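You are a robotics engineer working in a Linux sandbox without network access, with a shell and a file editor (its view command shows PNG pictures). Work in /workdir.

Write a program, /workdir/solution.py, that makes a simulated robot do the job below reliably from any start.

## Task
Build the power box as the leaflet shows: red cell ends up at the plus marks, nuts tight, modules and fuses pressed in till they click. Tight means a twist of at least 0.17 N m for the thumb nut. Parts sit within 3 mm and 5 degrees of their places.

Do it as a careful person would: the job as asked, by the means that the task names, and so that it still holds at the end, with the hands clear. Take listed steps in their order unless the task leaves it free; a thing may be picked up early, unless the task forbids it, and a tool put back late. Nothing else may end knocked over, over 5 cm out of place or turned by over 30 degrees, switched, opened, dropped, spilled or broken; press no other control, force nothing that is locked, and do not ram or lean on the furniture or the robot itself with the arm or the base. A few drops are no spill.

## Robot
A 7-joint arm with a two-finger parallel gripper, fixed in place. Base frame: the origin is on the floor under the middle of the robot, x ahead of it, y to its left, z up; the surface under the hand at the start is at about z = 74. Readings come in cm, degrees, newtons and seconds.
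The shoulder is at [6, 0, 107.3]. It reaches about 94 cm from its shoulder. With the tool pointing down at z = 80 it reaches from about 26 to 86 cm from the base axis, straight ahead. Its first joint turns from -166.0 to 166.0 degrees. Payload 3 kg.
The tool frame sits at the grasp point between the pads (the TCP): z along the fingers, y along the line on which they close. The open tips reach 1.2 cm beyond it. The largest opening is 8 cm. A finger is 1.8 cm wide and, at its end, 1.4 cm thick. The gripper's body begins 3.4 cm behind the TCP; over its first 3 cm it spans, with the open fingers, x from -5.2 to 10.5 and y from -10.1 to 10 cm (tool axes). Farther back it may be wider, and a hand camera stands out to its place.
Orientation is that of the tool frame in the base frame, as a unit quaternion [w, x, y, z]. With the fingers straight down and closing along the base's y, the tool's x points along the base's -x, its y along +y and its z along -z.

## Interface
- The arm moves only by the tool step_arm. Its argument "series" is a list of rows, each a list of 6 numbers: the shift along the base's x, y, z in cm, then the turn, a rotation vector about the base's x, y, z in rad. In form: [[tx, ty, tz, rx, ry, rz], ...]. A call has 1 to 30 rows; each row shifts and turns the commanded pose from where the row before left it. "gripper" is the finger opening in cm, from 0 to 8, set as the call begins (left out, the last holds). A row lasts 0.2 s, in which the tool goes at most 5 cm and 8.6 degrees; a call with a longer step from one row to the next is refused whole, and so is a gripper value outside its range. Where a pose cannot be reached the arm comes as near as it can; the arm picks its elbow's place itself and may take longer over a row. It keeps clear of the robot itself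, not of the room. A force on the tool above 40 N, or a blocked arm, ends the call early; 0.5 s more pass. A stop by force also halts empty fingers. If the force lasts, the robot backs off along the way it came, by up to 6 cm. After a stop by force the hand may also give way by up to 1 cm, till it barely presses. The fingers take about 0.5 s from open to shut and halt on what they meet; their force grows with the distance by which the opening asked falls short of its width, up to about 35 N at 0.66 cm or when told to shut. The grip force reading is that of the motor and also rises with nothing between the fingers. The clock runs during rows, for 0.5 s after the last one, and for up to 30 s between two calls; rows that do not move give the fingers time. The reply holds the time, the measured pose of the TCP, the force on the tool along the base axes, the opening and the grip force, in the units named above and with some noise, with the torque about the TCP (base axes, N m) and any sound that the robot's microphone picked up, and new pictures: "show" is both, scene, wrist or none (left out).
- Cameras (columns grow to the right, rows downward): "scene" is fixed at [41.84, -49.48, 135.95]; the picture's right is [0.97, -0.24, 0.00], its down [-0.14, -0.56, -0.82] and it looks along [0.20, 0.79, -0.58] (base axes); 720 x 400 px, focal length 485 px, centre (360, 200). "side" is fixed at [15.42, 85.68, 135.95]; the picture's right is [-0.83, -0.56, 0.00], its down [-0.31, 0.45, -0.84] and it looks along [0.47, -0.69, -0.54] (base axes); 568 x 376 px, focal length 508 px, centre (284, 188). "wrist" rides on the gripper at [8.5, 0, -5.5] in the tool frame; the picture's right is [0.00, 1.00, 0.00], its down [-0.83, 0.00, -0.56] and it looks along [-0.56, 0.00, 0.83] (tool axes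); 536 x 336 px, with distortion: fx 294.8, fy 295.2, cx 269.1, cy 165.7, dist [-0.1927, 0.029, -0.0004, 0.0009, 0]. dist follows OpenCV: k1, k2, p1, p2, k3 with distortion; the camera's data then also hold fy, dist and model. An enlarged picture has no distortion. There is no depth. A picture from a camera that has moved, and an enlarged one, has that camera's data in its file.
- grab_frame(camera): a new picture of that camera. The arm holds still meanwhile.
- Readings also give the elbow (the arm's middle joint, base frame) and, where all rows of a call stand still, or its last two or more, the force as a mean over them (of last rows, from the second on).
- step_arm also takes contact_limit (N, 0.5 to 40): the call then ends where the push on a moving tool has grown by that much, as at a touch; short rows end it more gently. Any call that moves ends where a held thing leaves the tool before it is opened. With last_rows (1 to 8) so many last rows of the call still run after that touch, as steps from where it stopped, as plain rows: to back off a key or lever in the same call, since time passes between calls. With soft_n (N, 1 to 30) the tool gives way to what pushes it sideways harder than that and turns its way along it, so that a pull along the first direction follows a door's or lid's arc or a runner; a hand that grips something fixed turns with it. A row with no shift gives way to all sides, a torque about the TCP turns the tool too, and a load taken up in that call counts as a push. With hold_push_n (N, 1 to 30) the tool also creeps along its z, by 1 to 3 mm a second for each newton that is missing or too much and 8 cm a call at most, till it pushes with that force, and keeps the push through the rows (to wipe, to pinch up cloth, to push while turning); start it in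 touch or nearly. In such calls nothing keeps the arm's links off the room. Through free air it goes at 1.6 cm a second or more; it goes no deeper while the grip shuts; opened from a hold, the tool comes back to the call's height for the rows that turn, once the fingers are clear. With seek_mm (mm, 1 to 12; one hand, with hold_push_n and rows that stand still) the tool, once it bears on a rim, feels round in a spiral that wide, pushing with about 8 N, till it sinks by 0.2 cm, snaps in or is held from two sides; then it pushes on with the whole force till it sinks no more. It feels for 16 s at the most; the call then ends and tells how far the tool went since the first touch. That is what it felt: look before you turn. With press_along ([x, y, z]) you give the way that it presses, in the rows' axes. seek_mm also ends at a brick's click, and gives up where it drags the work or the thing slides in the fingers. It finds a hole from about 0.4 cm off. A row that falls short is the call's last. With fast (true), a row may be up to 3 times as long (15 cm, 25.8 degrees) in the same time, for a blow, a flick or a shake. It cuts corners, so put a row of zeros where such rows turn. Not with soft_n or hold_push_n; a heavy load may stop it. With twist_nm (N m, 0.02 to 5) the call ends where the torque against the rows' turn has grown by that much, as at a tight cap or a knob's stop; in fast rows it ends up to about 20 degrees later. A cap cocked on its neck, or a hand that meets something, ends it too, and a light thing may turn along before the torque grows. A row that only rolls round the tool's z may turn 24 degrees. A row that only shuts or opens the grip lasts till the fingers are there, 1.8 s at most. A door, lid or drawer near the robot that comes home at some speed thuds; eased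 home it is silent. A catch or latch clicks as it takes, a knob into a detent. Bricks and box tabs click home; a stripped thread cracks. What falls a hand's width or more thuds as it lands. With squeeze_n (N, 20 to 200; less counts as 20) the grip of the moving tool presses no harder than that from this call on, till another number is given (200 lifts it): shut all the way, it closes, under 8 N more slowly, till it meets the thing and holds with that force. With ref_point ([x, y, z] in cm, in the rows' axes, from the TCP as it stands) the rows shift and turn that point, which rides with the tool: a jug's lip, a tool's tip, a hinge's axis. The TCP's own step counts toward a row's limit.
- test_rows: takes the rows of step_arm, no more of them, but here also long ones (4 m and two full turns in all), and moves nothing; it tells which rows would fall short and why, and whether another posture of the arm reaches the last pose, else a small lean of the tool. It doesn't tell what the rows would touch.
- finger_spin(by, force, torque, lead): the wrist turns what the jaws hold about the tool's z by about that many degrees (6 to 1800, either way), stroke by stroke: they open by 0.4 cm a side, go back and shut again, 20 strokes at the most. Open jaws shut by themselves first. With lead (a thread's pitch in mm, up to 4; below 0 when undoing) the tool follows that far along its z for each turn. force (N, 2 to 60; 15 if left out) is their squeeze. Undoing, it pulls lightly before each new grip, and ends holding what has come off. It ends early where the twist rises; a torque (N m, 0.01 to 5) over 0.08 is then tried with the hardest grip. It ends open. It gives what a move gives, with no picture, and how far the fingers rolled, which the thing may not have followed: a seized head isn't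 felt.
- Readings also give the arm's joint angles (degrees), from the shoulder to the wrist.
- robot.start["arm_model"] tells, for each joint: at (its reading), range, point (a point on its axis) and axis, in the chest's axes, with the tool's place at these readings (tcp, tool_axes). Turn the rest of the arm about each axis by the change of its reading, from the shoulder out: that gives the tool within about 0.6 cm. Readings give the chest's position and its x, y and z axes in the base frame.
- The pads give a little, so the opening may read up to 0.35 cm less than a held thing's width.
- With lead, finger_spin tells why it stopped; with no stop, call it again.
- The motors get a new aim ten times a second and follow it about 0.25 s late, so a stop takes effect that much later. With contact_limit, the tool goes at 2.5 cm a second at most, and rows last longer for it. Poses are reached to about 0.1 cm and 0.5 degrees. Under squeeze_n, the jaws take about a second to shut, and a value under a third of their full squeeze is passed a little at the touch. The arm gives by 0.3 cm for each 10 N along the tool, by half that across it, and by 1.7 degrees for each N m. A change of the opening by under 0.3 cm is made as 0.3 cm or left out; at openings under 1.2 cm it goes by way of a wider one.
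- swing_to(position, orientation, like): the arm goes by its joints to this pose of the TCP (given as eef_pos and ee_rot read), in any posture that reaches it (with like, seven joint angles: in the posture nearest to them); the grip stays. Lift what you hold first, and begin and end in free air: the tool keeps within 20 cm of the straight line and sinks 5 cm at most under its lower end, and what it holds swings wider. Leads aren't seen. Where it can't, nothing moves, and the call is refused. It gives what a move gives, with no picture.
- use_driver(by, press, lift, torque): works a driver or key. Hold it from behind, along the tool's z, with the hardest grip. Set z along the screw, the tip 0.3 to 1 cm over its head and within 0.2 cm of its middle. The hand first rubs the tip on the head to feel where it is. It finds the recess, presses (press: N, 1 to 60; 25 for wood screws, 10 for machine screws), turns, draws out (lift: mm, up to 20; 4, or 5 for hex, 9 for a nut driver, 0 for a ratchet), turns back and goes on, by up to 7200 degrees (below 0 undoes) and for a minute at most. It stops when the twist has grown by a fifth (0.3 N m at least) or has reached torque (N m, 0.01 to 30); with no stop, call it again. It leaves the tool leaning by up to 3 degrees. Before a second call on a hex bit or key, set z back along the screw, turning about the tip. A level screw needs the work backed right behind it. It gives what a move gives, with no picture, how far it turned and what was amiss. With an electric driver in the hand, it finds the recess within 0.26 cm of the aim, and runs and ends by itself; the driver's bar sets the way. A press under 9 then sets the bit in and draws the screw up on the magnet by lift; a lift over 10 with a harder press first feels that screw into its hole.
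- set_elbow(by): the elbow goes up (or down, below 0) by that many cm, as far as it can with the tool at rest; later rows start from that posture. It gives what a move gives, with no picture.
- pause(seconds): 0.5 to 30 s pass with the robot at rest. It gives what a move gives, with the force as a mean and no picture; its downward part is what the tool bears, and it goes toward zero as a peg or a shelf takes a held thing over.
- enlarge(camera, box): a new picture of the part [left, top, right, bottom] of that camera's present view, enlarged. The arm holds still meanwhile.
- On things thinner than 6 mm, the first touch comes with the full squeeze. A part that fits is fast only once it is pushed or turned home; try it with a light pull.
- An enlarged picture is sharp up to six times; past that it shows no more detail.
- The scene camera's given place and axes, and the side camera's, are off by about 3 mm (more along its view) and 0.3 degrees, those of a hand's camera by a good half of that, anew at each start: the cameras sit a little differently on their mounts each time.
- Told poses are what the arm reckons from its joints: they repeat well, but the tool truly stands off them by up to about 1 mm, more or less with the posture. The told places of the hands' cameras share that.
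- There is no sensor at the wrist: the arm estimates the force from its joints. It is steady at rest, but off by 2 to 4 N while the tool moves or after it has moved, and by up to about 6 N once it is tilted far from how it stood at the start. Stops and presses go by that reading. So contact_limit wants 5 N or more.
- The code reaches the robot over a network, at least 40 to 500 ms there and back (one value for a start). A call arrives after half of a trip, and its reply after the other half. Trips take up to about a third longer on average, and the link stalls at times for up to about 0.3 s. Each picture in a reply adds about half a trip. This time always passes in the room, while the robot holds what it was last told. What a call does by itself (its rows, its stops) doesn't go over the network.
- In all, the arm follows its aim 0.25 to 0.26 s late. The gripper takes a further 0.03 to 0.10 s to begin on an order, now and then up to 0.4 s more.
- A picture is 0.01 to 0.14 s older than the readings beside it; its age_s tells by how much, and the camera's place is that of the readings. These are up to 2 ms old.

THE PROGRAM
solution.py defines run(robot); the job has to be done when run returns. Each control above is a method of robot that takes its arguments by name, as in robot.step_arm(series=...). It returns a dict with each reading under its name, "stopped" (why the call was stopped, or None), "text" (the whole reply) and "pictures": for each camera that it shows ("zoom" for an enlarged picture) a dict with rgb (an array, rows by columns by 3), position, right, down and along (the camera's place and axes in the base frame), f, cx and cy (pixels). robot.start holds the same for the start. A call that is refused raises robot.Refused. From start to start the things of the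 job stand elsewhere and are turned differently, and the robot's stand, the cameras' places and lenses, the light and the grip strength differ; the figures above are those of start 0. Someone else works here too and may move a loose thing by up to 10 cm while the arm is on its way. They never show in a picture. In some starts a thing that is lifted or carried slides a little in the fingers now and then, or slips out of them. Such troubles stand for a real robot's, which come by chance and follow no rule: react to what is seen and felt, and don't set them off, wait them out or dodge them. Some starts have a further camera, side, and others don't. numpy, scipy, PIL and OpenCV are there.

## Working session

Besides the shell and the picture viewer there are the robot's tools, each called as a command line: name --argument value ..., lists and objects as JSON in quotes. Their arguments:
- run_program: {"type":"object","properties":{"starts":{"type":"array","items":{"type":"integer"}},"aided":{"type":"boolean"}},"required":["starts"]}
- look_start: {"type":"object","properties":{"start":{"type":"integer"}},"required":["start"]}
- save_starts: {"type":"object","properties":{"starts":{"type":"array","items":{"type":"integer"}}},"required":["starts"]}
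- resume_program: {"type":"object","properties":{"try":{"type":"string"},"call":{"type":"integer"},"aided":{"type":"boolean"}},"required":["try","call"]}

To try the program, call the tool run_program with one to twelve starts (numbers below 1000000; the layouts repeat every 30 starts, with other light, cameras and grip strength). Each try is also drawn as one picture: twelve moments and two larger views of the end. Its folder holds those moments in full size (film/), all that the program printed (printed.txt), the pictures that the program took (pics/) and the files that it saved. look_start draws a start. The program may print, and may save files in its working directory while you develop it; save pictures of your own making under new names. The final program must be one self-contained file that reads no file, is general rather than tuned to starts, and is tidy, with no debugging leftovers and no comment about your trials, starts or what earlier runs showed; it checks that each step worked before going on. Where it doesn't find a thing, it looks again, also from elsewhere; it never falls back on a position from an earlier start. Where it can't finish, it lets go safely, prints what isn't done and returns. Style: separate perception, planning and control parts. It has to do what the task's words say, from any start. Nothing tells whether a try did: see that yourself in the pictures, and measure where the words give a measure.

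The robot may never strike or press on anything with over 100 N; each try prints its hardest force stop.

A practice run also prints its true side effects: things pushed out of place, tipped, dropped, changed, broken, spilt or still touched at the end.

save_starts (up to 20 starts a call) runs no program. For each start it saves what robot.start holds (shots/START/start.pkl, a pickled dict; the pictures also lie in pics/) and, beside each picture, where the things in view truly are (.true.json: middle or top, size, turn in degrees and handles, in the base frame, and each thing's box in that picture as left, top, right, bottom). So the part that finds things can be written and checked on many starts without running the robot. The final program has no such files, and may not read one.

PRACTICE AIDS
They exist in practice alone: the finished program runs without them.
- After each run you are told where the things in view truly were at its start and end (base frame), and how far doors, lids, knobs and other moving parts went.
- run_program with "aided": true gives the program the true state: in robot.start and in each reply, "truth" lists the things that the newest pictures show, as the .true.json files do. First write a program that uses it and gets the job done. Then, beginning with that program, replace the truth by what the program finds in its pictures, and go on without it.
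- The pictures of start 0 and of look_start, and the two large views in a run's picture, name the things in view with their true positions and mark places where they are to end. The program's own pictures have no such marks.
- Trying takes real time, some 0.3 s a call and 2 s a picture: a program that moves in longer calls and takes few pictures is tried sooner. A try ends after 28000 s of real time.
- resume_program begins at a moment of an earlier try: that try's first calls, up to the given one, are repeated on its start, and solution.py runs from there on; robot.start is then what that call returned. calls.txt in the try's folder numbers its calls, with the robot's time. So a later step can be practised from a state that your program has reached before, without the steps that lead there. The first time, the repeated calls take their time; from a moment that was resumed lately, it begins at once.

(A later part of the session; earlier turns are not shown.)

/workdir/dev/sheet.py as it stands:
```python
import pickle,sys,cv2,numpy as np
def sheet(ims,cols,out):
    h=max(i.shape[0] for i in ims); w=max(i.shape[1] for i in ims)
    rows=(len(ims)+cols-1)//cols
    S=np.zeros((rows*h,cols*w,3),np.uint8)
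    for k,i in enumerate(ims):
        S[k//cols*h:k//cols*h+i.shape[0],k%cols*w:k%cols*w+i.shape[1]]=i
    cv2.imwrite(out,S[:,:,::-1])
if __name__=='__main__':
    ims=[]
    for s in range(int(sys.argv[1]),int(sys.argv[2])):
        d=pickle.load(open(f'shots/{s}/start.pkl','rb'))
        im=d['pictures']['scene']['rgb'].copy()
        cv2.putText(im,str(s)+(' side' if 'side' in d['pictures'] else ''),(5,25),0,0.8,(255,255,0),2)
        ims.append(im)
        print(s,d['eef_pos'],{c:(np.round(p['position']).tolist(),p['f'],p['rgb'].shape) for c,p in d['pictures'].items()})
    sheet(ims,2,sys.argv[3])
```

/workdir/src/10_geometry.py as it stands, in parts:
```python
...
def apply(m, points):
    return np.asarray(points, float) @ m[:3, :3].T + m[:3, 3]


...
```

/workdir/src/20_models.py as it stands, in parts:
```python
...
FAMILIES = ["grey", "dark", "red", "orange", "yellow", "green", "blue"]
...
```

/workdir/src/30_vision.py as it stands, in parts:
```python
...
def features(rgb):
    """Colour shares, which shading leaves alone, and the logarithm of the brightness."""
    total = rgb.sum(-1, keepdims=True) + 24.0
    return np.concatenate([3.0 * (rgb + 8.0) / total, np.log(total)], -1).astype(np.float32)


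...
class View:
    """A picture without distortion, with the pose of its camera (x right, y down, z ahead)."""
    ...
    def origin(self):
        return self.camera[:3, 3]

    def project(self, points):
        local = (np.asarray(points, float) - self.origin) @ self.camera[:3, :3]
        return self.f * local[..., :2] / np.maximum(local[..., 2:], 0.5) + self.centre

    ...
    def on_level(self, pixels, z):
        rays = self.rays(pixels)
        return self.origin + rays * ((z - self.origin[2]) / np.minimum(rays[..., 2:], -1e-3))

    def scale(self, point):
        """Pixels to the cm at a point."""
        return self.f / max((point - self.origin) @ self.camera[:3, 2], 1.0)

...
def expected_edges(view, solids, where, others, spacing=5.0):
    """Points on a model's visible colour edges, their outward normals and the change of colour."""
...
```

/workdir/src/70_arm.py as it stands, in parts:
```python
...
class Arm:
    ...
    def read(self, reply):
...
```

run_program --starts '[0,3,6,8,12,13,18]' --aided true

```text
start 0: the program ran to its end; ended at 16 s after 14 calls; force stops 0; side effects: none; picture: runs/010_start0/film.png
truly, at the start (base frame, cm): power box case middle [65.7, 19.0, 79.8], turned -82.0 degrees; battery cell middle [62.2, 41.0, 77.5], turned 30.0 degrees; battery cell middle [70.8, 37.7, 75.6], turned -121.0 degrees; battery cell middle [66.1, 51.3, 75.6], turned -97.0 degrees; battery cell middle [73.3, 44.7, 77.5], turned 29.0 degrees; copper link middle [69.1, 56.4, 74.6], turned 90.0 degrees; copper link middle [50.7, 42.0, 74.6], turned 27.0 degrees; clamp plate middle [50.3, 11.5, 74.5], turned 15.0 degrees; thumb nut middle [50.6, 33.8, 74.8], turned 94.0 degrees; thumb nut middle [51.4, 22.8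, 74.8], turned -38.0 degrees; yellow fuse middle [56.0, -5.2, 76.1], turned -103.0 degrees; green fuse middle [72.7, -8.0, 74.4], turned 147.0 degrees; orange fuse middle [65.3, -2.1, 74.4], turned -91.0 degrees; usb module middle [80.7, -4.1, 76.0], turned 99.0 degrees; lamp module middle [81.9, 8.4, 76.0], turned -37.0 degrees; fuse holder middle [56.0, -5.2, 75.1], turned -103.0 degrees
truly, at the end (base frame, cm): power box case middle [65.7, 19.0, 79.8], turned -82.0 degrees; battery cell middle [62.2, 41.0, 77.5], turned 30.0 degrees; battery cell middle [70.8, 37.7, 75.6], turned -121.0 degrees; battery cell middle [66.1, 51.3, 75.6], turned -97.0 degrees; battery cell middle [73.3, 44.7, 77.5], turned 29.0 degrees; copper link middle [69.1, 56.4, 74.6], turned 90.0 degrees; copper link middle [50.7, 42.0, 74.6], turned 27.0 degrees; clamp plate middle [50.3, 11.5, 74.5], turned 15.0 degrees; thumb nut middle [50.6, 33.8, 74.8], turned 94.0 degrees; thumb nut middle [51.4, 22.8, 74.8], turned -38.0 degrees; yellow fuse middle [56.0, -5.2, 76.1], turned -103.0 degrees; green fuse middle [72.7, -8.0, 74.4], turned 147.0 degrees; orange fuse middle [65.3, -2.1, 74.4], turned -91.0 degrees; usb module middle [80.7, -4.1, 76.0], turned 99.0 degrees; lamp module middle [81.9, 8.4, 76.0], turned -37.0 degrees; power box leaflet middle [97.0, 17.7, 87.3], turned -88.0 degrees
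49 45 -25 [ 53.3  46.3 106.4] True [0.05 0.32] 0.6
76 45 0 [ 66.6  43.  105.3] True [0.09 0.38] 0.8
76 10 -15 [ 74.8   9.9 106.7] True [0.13 0.22] 1.2
49 10 -25 [ 53.5  10.4 106.4] True [0.06 0.38] 0.7
49 -25 -25 [ 53.4 -25.8 106.4] True [0.08 0.07] 0.9
76 -25 -10 [ 72.  -24.5 106.5] True [0.08 0.24] 1.8
68 10 -20 [ 68.7  10.  115.6] True [0.21 0.49] 0.8
real 14.374018669128418

start 3: the program ran to its end; ended at 20 s after 14 calls; force stops 0; side effects: none; picture: runs/010_start3/film.png
truly, at the start (base frame, cm): 
truly, at the end (base frame, cm): 
49 45 -25 [ 53.3  46.3 106.4] True [0.04 0.18] 0.9
76 45 0 [ 66.6  43.  105.3] True [0.04 0.17] 0.5
76 10 -15 [ 74.8   9.9 106.7] True [0.11 0.23] 0.3
49 10 -25 [ 53.5  10.4 106.4] True [0.07 0.16] 2.0
49 -25 -25 [ 53.4 -25.8 106.4] True [0.09 0.07] 0.4
76 -25 -10 [ 72.  -24.5 106.5] True [0.06 0.24] 2.2
68 10 -20 [ 68.7  10.  115.6] True [0.1  0.24] 0.7
real 14.657116651535034

start 6: the program ran to its end; ended at 19 s after 14 calls; force stops 0; side effects: none; picture: runs/010_start6/film.png
truly, at the start (base frame, cm): power box case middle [76.6, 9.3, 79.8], turned -96.0 degrees; battery cell middle [70.3, 31.5, 77.5], turned -5.0 degrees; battery cell middle [80.1, 30.5, 77.5], turned -97.0 degrees; battery cell middle [65.5, 38.4, 75.6], turned -96.0 degrees; battery cell middle [72.1, 26.3, 77.5], turned -10.0 degrees; copper link middle [57.0, 0.2, 74.6], turned -55.0 degrees; copper link middle [60.7, 30.8, 74.6], turned -15.0 degrees; clamp plate middle [60.8, 11.0, 74.5], turned 76.0 degrees; thumb nut middle [57.3, 23.2, 74.8], turned 86.0 degrees; thumb nut middle [52.3, 11.4, 74.8], turned 53.0 degrees; yellow fuse middle [51.7, -11.4, 74.4], turned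 -114.0 degrees; green fuse middle [58.1, -20.5, 74.4], turned 92.0 degrees; orange fuse middle [59.4, -9.1, 74.4], turned 168.0 degrees; usb module middle [75.0, -9.8, 76.0], turned 115.0 degrees; lamp module middle [84.1, -9.8, 76.0], turned 134.0 degrees
truly, at the end (base frame, cm): power box case middle [76.6, 9.3, 79.8], turned -96.0 degrees; battery cell middle [70.3, 31.5, 77.5], turned -5.0 degrees; battery cell middle [80.1, 30.5, 77.5], turned -97.0 degrees; battery cell middle [65.5, 38.4, 75.6], turned -96.0 degrees; battery cell middle [72.1, 26.3, 77.5], turned -10.0 degrees; copper link middle [57.0, 0.2, 74.6], turned -55.0 degrees; copper link middle [60.7, 30.8, 74.6], turned -15.0 degrees; clamp plate middle [60.8, 11.0, 74.5], turned 76.0 degrees; thumb nut middle [57.3, 23.2, 74.8], turned 86.0 degrees; thumb nut middle [52.3, 11.4, 74.8], turned 53.0 degrees; yellow fuse middle [51.7, -11.4, 74.4], turned -114.0 degrees; green fuse middle [58.1, -20.5, 74.4], turned 92.0 degrees; orange fuse middle [59.4, -9.1, 74.4], turned 168.0 degrees; usb module middle [75.0, -9.8, 76.0], turned 115.0 degrees; lamp module middle [84.1, -9.8, 76.0], turned 134.0 degrees
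49 45 -25 [ 53.3  46.3 106.4] True [0.05 0.21] 1.0
76 45 0 [ 66.6  43.  105.3] True [0.06 0.14] 0.3
76 10 -15 [ 74.8   9.9 106.7] True [0.08 0.21] 1.0
49 10 -25 [ 53.5  10.4 106.4] True [0.04 0.26] 0.8
49 -25 -25 [ 53.4 -25.8 106.4] True [0.05 0.2 ] 0.7
76 -25 -10 [ 72.  -24.5 106.5] True [0.06 0.13] 1.8
68 10 -20 [ 68.7  10.  115.6] True [0.06 0.26] 0.7
real 16.13611626625061

start 8: the program ran to its end; ended at 19 s after 14 calls; force stops 0; side effects: none; picture: runs/010_start8/film.png
truly, at the start (base frame, cm): power box case middle [76.4, 8.2, 79.8], turned -90.0 degrees; battery cell middle [65.3, 17.2, 77.5], turned -23.0 degrees; battery cell middle [79.4, 27.0, 75.6], turned -113.0 degrees; battery cell middle [59.7, 37.4, 75.6], turned 162.0 degrees; battery cell middle [70.3, 38.2, 77.5], turned -14.0 degrees; copper link middle [61.8, -1.1, 74.6], turned 151.0 degrees; copper link middle [53.3, 20.7, 74.6], turned 73.0 degrees; clamp plate middle [58.4, 10.9, 74.5], turned -101.0 degrees; thumb nut middle [44.1, 25.1, 74.8], turned -129.0 degrees; thumb nut middle [49.0, 2.7, 74.8], turned 42.0 degrees; yellow fuse middle [45.1, -7.2, 74.4], turned 123.0 degrees; green fuse middle [79.6, -11.1, 74.4], turned -178.0 degrees; orange fuse middle [53.7, -6.8, 74.4], turned -10.0 degrees; usb module middle [85.2, -16.7, 76.0], turned 93.0 degrees; lamp module middle [72.5, -12.3, 76.0], turned -169.0 degrees; fuse holder middle [63.0, -13.5, 75.1], turned -90.0 degrees
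truly, at the end (base frame, cm): power box case middle [76.4, 8.2, 79.8], turned -90.0 degrees; battery cell middle [65.3, 17.2, 77.5], turned -23.0 degrees; battery cell middle [79.4, 27.0, 75.6], turned -113.0 degrees; battery cell middle [59.7, 37.4, 75.6], turned 162.0 degrees; battery cell middle [70.3, 38.2, 77.5], turned -14.0 degrees; copper link middle [61.8, -1.1, 74.6], turned 151.0 degrees; copper link middle [53.3, 20.7, 74.6], turned 73.0 degrees; clamp plate middle [58.4, 10.9, 74.5], turned -101.0 degrees; thumb nut middle [44.1, 25.1, 74.8], turned -129.0 degrees; thumb nut middle [49.0, 2.7, 74.8], turned 42.0 degrees; yellow fuse middle [45.1, -7.2, 74.4], turned 123.0 degrees; green fuse middle [79.6, -11.1, 74.4], turned -178.0 degrees; orange fuse middle [53.7, -6.8, 74.4], turned -10.0 degrees; usb module middle [85.2, -16.7, 76.0], turned 93.0 degrees; lamp module middle [72.5, -12.3, 76.0], turned -169.0 degrees; power box leaflet middle [97.6, 9.4, 87.3], turned -92.0 degrees
49 45 -25 [ 53.3  46.3 106.4] True [0.09 0.21] 0.3
76 45 0 [ 66.6  43.  105.3] True [0.04 0.3 ] 0.5
76 10 -15 [ 74.8   9.9 106.7] True [0.13 0.15] 1.6
49 10 -25 [ 53.5  10.4 106.4] True [0.03 0.23] 0.3
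49 -25 -25 [ 53.4 -25.8 106.4] True [0.19 0.41] 0.7
76 -25 -10 [ 72.  -24.5 106.5] True [0.09 0.24] 1.8
68 10 -20 [ 68.7  10.  115.6] True [0.12 0.15] 0.6
real 15.402704000473022

start 12: the program ran to its end; ended at 17 s after 14 calls; force stops 0; side effects: none; picture: runs/010_start12/film.png
truly, at the start (base frame, cm): power box case middle [69.8, 5.8, 79.8], turned -171.0 degrees; battery cell middle [70.1, 26.2, 77.5], turned -29.0 degrees; battery cell middle [77.6, 30.8, 75.6], turned -173.0 degrees; battery cell middle [58.9, 45.2, 75.6], turned -40.0 degrees; battery cell middle [72.8, 39.1, 77.5], turned -22.0 degrees; copper link middle [59.7, 32.6, 74.6], turned 58.0 degrees; copper link middle [42.9, 18.3, 74.6], turned -93.0 degrees; clamp plate middle [48.8, -9.1, 74.5], turned -25.0 degrees; thumb nut middle [65.4, 19.2, 74.8], turned 176.0 degrees; thumb nut middle [46.9, -0.3, 74.8], turned -39.0 degrees; yellow fuse middle [73.0, -19.0, 74.4], turned 123.0 degrees; green fuse middle [53.9, -24.2, 74.4], turned 139.0 degrees; orange fuse middle [57.6, -9.4, 74.4], turned 69.0 degrees; usb module middle [81.5, -14.2, 76.0], turned -80.0 degrees; lamp module middle [70.6, -8.7, 76.0], turned 169.0 degrees
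truly, at the end (base frame, cm): power box case middle [69.8, 5.8, 79.8], turned -171.0 degrees; battery cell middle [70.1, 26.2, 77.5], turned -29.0 degrees; battery cell middle [77.6, 30.8, 75.6], turned -173.0 degrees; battery cell middle [58.9, 45.2, 75.6], turned -40.0 degrees; battery cell middle [72.8, 39.1, 77.5], turned -22.0 degrees; copper link middle [59.7, 32.6, 74.6], turned 58.0 degrees; copper link middle [42.9, 18.3, 74.6], turned -93.0 degrees; clamp plate middle [48.8, -9.1, 74.5], turned -25.0 degrees; thumb nut middle [65.4, 19.2, 74.8], turned 176.0 degrees; thumb nut middle [46.9, -0.3, 74.8], turned -39.0 degrees; yellow fuse middle [73.0, -19.0, 74.4], turned 123.0 degrees; green fuse middle [53.9, -24.2, 74.4], turned 139.0 degrees; orange fuse middle [57.6, -9.4, 74.4], turned 69.0 degrees; usb module middle [81.5, -14.2, 76.0], turned -80.0 degrees; lamp module middle [70.6, -8.7, 76.0], turned 169.0 degrees; power box leaflet middle [97.6, 15.0, 87.3], turned -91.0 degrees
49 45 -25 [ 53.3  46.3 106.4] True [0.06 0.24] 0.5
76 45 0 [ 66.6  43.  105.3] True [0.07 0.18] 0.4
76 10 -15 [ 74.8   9.9 106.7] True [0.2  0.17] 0.5
49 10 -25 [ 53.5  10.4 106.4] True [0.06 0.32] 1.3
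49 -25 -25 [ 53.4 -25.8 106.4] True [0.12 0.19] 0.3
76 -25 -10 [ 72.  -24.5 106.5] True [0.07 0.1 ] 2.2
68 10 -20 [ 68.7  10.  115.6] True [0.06 0.23] 1.7
real 14.242565631866455

start 13: the program ran to its end; ended at 17 s after 14 calls; force stops 0; side effects: none; picture: runs/010_start13/film.png
truly, at the start (base frame, cm): power box case middle [69.0, 17.7, 79.8], turned 1.0 degrees; battery cell middle [57.6, 39.5, 77.5], turned -30.0 degrees; battery cell middle [67.6, 35.2, 75.6], turned 81.0 degrees; battery cell middle [66.3, 46.4, 75.6], turned 161.0 degrees; battery cell middle [80.5, 42.0, 77.5], turned -23.0 degrees; copper link middle [40.4, 36.3, 74.6], turned -172.0 degrees; copper link middle [64.3, 54.6, 74.6], turned -151.0 degrees; clamp plate middle [72.6, -19.9, 74.5], turned -90.0 degrees; thumb nut middle [63.7, 29.4, 74.8], turned -35.0 degrees; thumb nut middle [50.4, 12.0, 74.8], turned -180.0 degrees; yellow fuse middle [75.2, -7.0, 74.4], turned -67.0 degrees; green fuse middle [69.5, -3.7, 74.4], turned -84.0 degrees; orange fuse middle [70.9, 2.9, 74.4], turned -160.0 degrees; usb module middle [89.4, -10.0, 76.0], turned 22.0 degrees; lamp module middle [77.7, 1.2, 76.0], turned 114.0 degrees; fuse holder middle [63.0, -3.5, 75.1], turned -90.0 degrees
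truly, at the end (base frame, cm): power box case middle [69.0, 17.7, 79.8], turned 1.0 degrees; battery cell middle [57.6, 39.5, 77.5], turned -30.0 degrees; battery cell middle [67.6, 35.2, 75.6], turned 81.0 degrees; battery cell middle [66.3, 46.4, 75.6], turned 161.0 degrees; battery cell middle [80.5, 42.0, 77.5], turned -23.0 degrees; copper link middle [40.4, 36.3, 74.6], turned -172.0 degrees; copper link middle [64.3, 54.6, 74.6], turned -151.0 degrees; clamp plate middle [72.6, -19.9, 74.5], turned -90.0 degrees; thumb nut middle [63.7, 29.4, 74.8], turned -35.0 degrees; thumb nut middle [50.4, 12.0, 74.8], turned -180.0 degrees; yellow fuse middle [75.2, -7.0, 74.4], turned -67.0 degrees; green fuse middle [69.5, -3.7, 74.4], turned -84.0 degrees; orange fuse middle [70.9, 2.9, 74.4], turned -160.0 degrees; usb module middle [89.4, -10.0, 76.0], turned 22.0 degrees; lamp module middle [77.7, 1.2, 76.0], turned 114.0 degrees; fuse holder middle [63.0, -3.5, 75.1], turned -90.0 degrees
49 45 -25 [ 53.3  46.3 106.4] True [0.08 0.06] 0.6
76 45 0 [ 66.6  43.  105.3] True [0.04 0.23] 0.2
76 10 -15 [ 74.8   9.9 106.7] True [0.11 0.09] 1.3
49 10 -25 [ 53.5  10.4 106.4] True [0.07 0.16] 0.4
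49 -25 -25 [ 53.4 -25.8 106.4] True [0.13 0.23] 0.7
76 -25 -10 [ 72.  -24.5 106.5] True [0.04 0.15] 2.0
68 10 -20 [ 68.7  10.  115.6] True [0.06 0.36] 0.8
real 12.823869943618774

start 18: the program ran to its end; ended at 20 s after 14 calls; force stops 0; side effects: none; picture: runs/010_start18/film.png
truly, at the start (base frame, cm): power box case middle [76.8, 11.2, 79.8], turned 88.0 degrees; battery cell middle [62.0, 24.7, 77.5], turned 6.0 degrees; battery cell middle [83.0, 29.8, 75.6], turned 173.0 degrees; battery cell middle [70.1, 30.5, 77.5], turned -104.0 degrees; battery cell middle [69.3, 39.7, 77.5], turned 8.0 degrees; copper link middle [45.9, 25.3, 74.6], turned 110.0 degrees; copper link middle [63.0, 8.2, 74.6], turned 126.0 degrees; clamp plate middle [45.9, 13.4, 74.5], turned 20.0 degrees; thumb nut middle [56.6, 13.3, 74.8], turned -33.0 degrees; thumb nut middle [64.1, 16.9, 74.8], turned 77.0 degrees; yellow fuse middle [80.0, -22.7, 74.4], turned 19.0 degrees; green fuse middle [65.4, -21.0, 74.4], turned 81.0 degrees; orange fuse middle [63.6, -6.1, 76.1], turned -116.0 degrees; usb module middle [75.8, -15.6, 76.0], turned -70.0 degrees; lamp module middle [75.2, -9.1, 76.0], turned -65.0 degrees; fuse holder middle [61.8, -9.7, 75.1], turned -116.0 degrees
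truly, at the end (base frame, cm): power box case middle [76.8, 11.2, 79.8], turned 88.0 degrees; battery cell middle [62.0, 24.7, 77.5], turned 6.0 degrees; battery cell middle [83.0, 29.8, 75.6], turned 173.0 degrees; battery cell middle [70.1, 30.5, 77.5], turned -104.0 degrees; battery cell middle [69.3, 39.7, 77.5], turned 8.0 degrees; copper link middle [45.9, 25.3, 74.6], turned 110.0 degrees; copper link middle [63.0, 8.2, 74.6], turned 126.0 degrees; clamp plate middle [45.9, 13.4, 74.5], turned 20.0 degrees; thumb nut middle [56.6, 13.3, 74.8], turned -33.0 degrees; thumb nut middle [64.1, 16.9, 74.8], turned 77.0 degrees; yellow fuse middle [80.0, -22.7, 74.4], turned 19.0 degrees; green fuse middle [65.4, -21.0, 74.4], turned 81.0 degrees; orange fuse middle [63.6, -6.1, 76.1], turned -116.0 degrees; usb module middle [75.8, -15.6, 76.0], turned -70.0 degrees; lamp module middle [75.2, -9.1, 76.0], turned -65.0 degrees
49 45 -25 [ 53.3  46.3 106.4] True [0.03 0.41] 0.5
76 45 0 [ 66.6  43.  105.3] True [0.09 0.26] 0.4
76 10 -15 [ 74.8   9.9 106.7] True [0.15 0.13] 0.5
49 10 -25 [ 53.5  10.4 106.4] True [0.06 0.28] 1.3
49 -25 -25 [ 53.4 -25.8 106.4] True [0.11 0.07] 1.4
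76 -25 -10 [ 72.  -24.5 106.5] True [0.11 0.15] 1.2
68 10 -20 [ 68.7  10.  115.6] True [0.12 0.12] 0.7
real 15.603434085845947
```

```bash
cd /workdir; cat > src/40_finding.py <<'E'

# ======================================================================================
# Perception: finding things by their colours and outlines
# ======================================================================================

def white_balance(view):
    """The gain that makes the table, which fills most of the picture, mid-grey."""
    pixels = view.rgb.reshape(-1, 3)
    shares = features(pixels)[:, :3]
    plain = np.abs(shares - np.median(shares, 0)).max(1) < 0.08
    return 105.0 / np.median(pixels[plain], 0)


def colour_families(view):
    """Each pixel's index in FAMILIES."""
    rgb = cv2.GaussianBlur(view.rgb, (0, 0), 0.7)
    hue, _, value = cv2.split(cv2.cvtColor(rgb, cv2.COLOR_RGB2HSV))
    vivid = value - rgb.min(2) > 0.2 * value + 9.0
    grey = np.where(vivid, 0.0, rgb.mean(2)).astype(np.float32)
    small = cv2.resize(grey, None, fx=0.125, fy=0.125, interpolation=cv2.INTER_AREA)
    reach = int(np.clip(view.scale(view.on_level(view.size / 2, view.origin[2] - 1)) * 0 + 13, 5, 31))
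    table = cv2.morphologyEx(small, cv2.MORPH_CLOSE, np.ones((reach, reach), np.uint8))
    table = cv2.resize(cv2.blur(table, (5, 5)), tuple(view.size))
    families = np.where(grey < 0.56 * table, FAMILIES.index("dark"), 0).astype(np.uint8)
    limits = [11, 32, 70, 175, 290]
    names = ["red", "orange", "yellow", "green", "blue", "red"]
    families[vivid] = np.array([FAMILIES.index(n) for n in names], np.uint8)[np.digitize(hue[vivid], limits)]
    return families

E
cat > dev/lib.py <<'E'
import glob,sys,pickle,time
sys.path.insert(0,'/workdir/dev')
for f in sorted(glob.glob('/workdir/src/*.py')): exec(compile(open(f).read(),f,'exec'))
from sheet import sheet
PAL=np.array([(128,128,128),(0,0,0),(255,0,0),(255,128,0),(255,255,0),(0,200,0),(0,80,255),(255,255,255)],np.uint8)
def overlay(im,view,solids,where,col=(255,0,255),others=()):
    p,_,_,_=expected_edges(view,solids,where,others,3.0)
    for q in view.project(apply(where,p)): cv2.circle(im,tuple((q*16).round().astype(int)),8,col,-1,cv2.LINE_AA,4)
    return im
def show(view,k=1.3): return np.clip(view.rgb*k,0,255).astype(np.uint8).copy()
E
cat > dev/t_fam.py <<'E'
exec(open('/workdir/dev/lib.py').read())
ims=[]
for s,ks in ((18,(2,3)),(6,(5,)),(13,(6,)),(3,(4,)),(8,(1,))):
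    out,_=pickle.load(open(f'/workdir/runs/010_start{s}/survey.pkl','rb'))
    g=white_balance(View(out[3][0])); print(s,g,[white_balance(View(o[0])).round(2).tolist() for o in out[:3]])
    for k in ks:
        v=View(out[k][0],g); ims+= [show(v),PAL[colour_families(v)]]
sheet(ims[0::2][:3]+ims[1::2][:3]+ims[0::2][3:]+ims[1::2][3:],3,'/workdir/view/a.png')
E
python3 dev/t_fam.py
```

```text
18 [0.8333333  0.88235295 0.9130435 ] [[0.8799999952316284, 0.9300000071525574, 0.9599999785423279], [1.059999942779541, 1.1299999952316284, 1.190000057220459], [0.8399999737739563, 0.8999999761581421, 0.949999988079071]]
6 [0.7191781  0.7094595  0.69536424] [[0.800000011920929, 0.7799999713897705, 0.7699999809265137], [0.9200000166893005, 0.9100000262260437, 0.8899999856948853], [0.8299999833106995, 0.8199999928474426, 0.8100000023841858]]
13 [0.76086956 0.7241379  0.7394366 ] [[0.9399999976158142, 0.8999999761581421, 0.9200000166893005], [1.190000057220459, 1.1299999952316284, 1.1799999475479126], [0.9800000190734863, 0.9300000071525574, 0.9599999785423279]]
3 [0.8606557 0.8606557 0.8898305] [[0.9800000190734863, 0.9800000190734863, 1.0199999809265137], [1.0800000429153442, 1.0800000429153442, 1.1299999952316284], [1.0199999809265137, 1.0099999904632568, 1.0499999523162842]]
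8 [0.76086956 0.7777778  0.8333333 ] [[0.8600000143051147, 0.8799999952316284, 0.949999988079071], [1.1200000047683716, 1.1399999856948853, 1.25], [0.949999988079071, 0.9800000190734863, 1.0800000429153442]]
```

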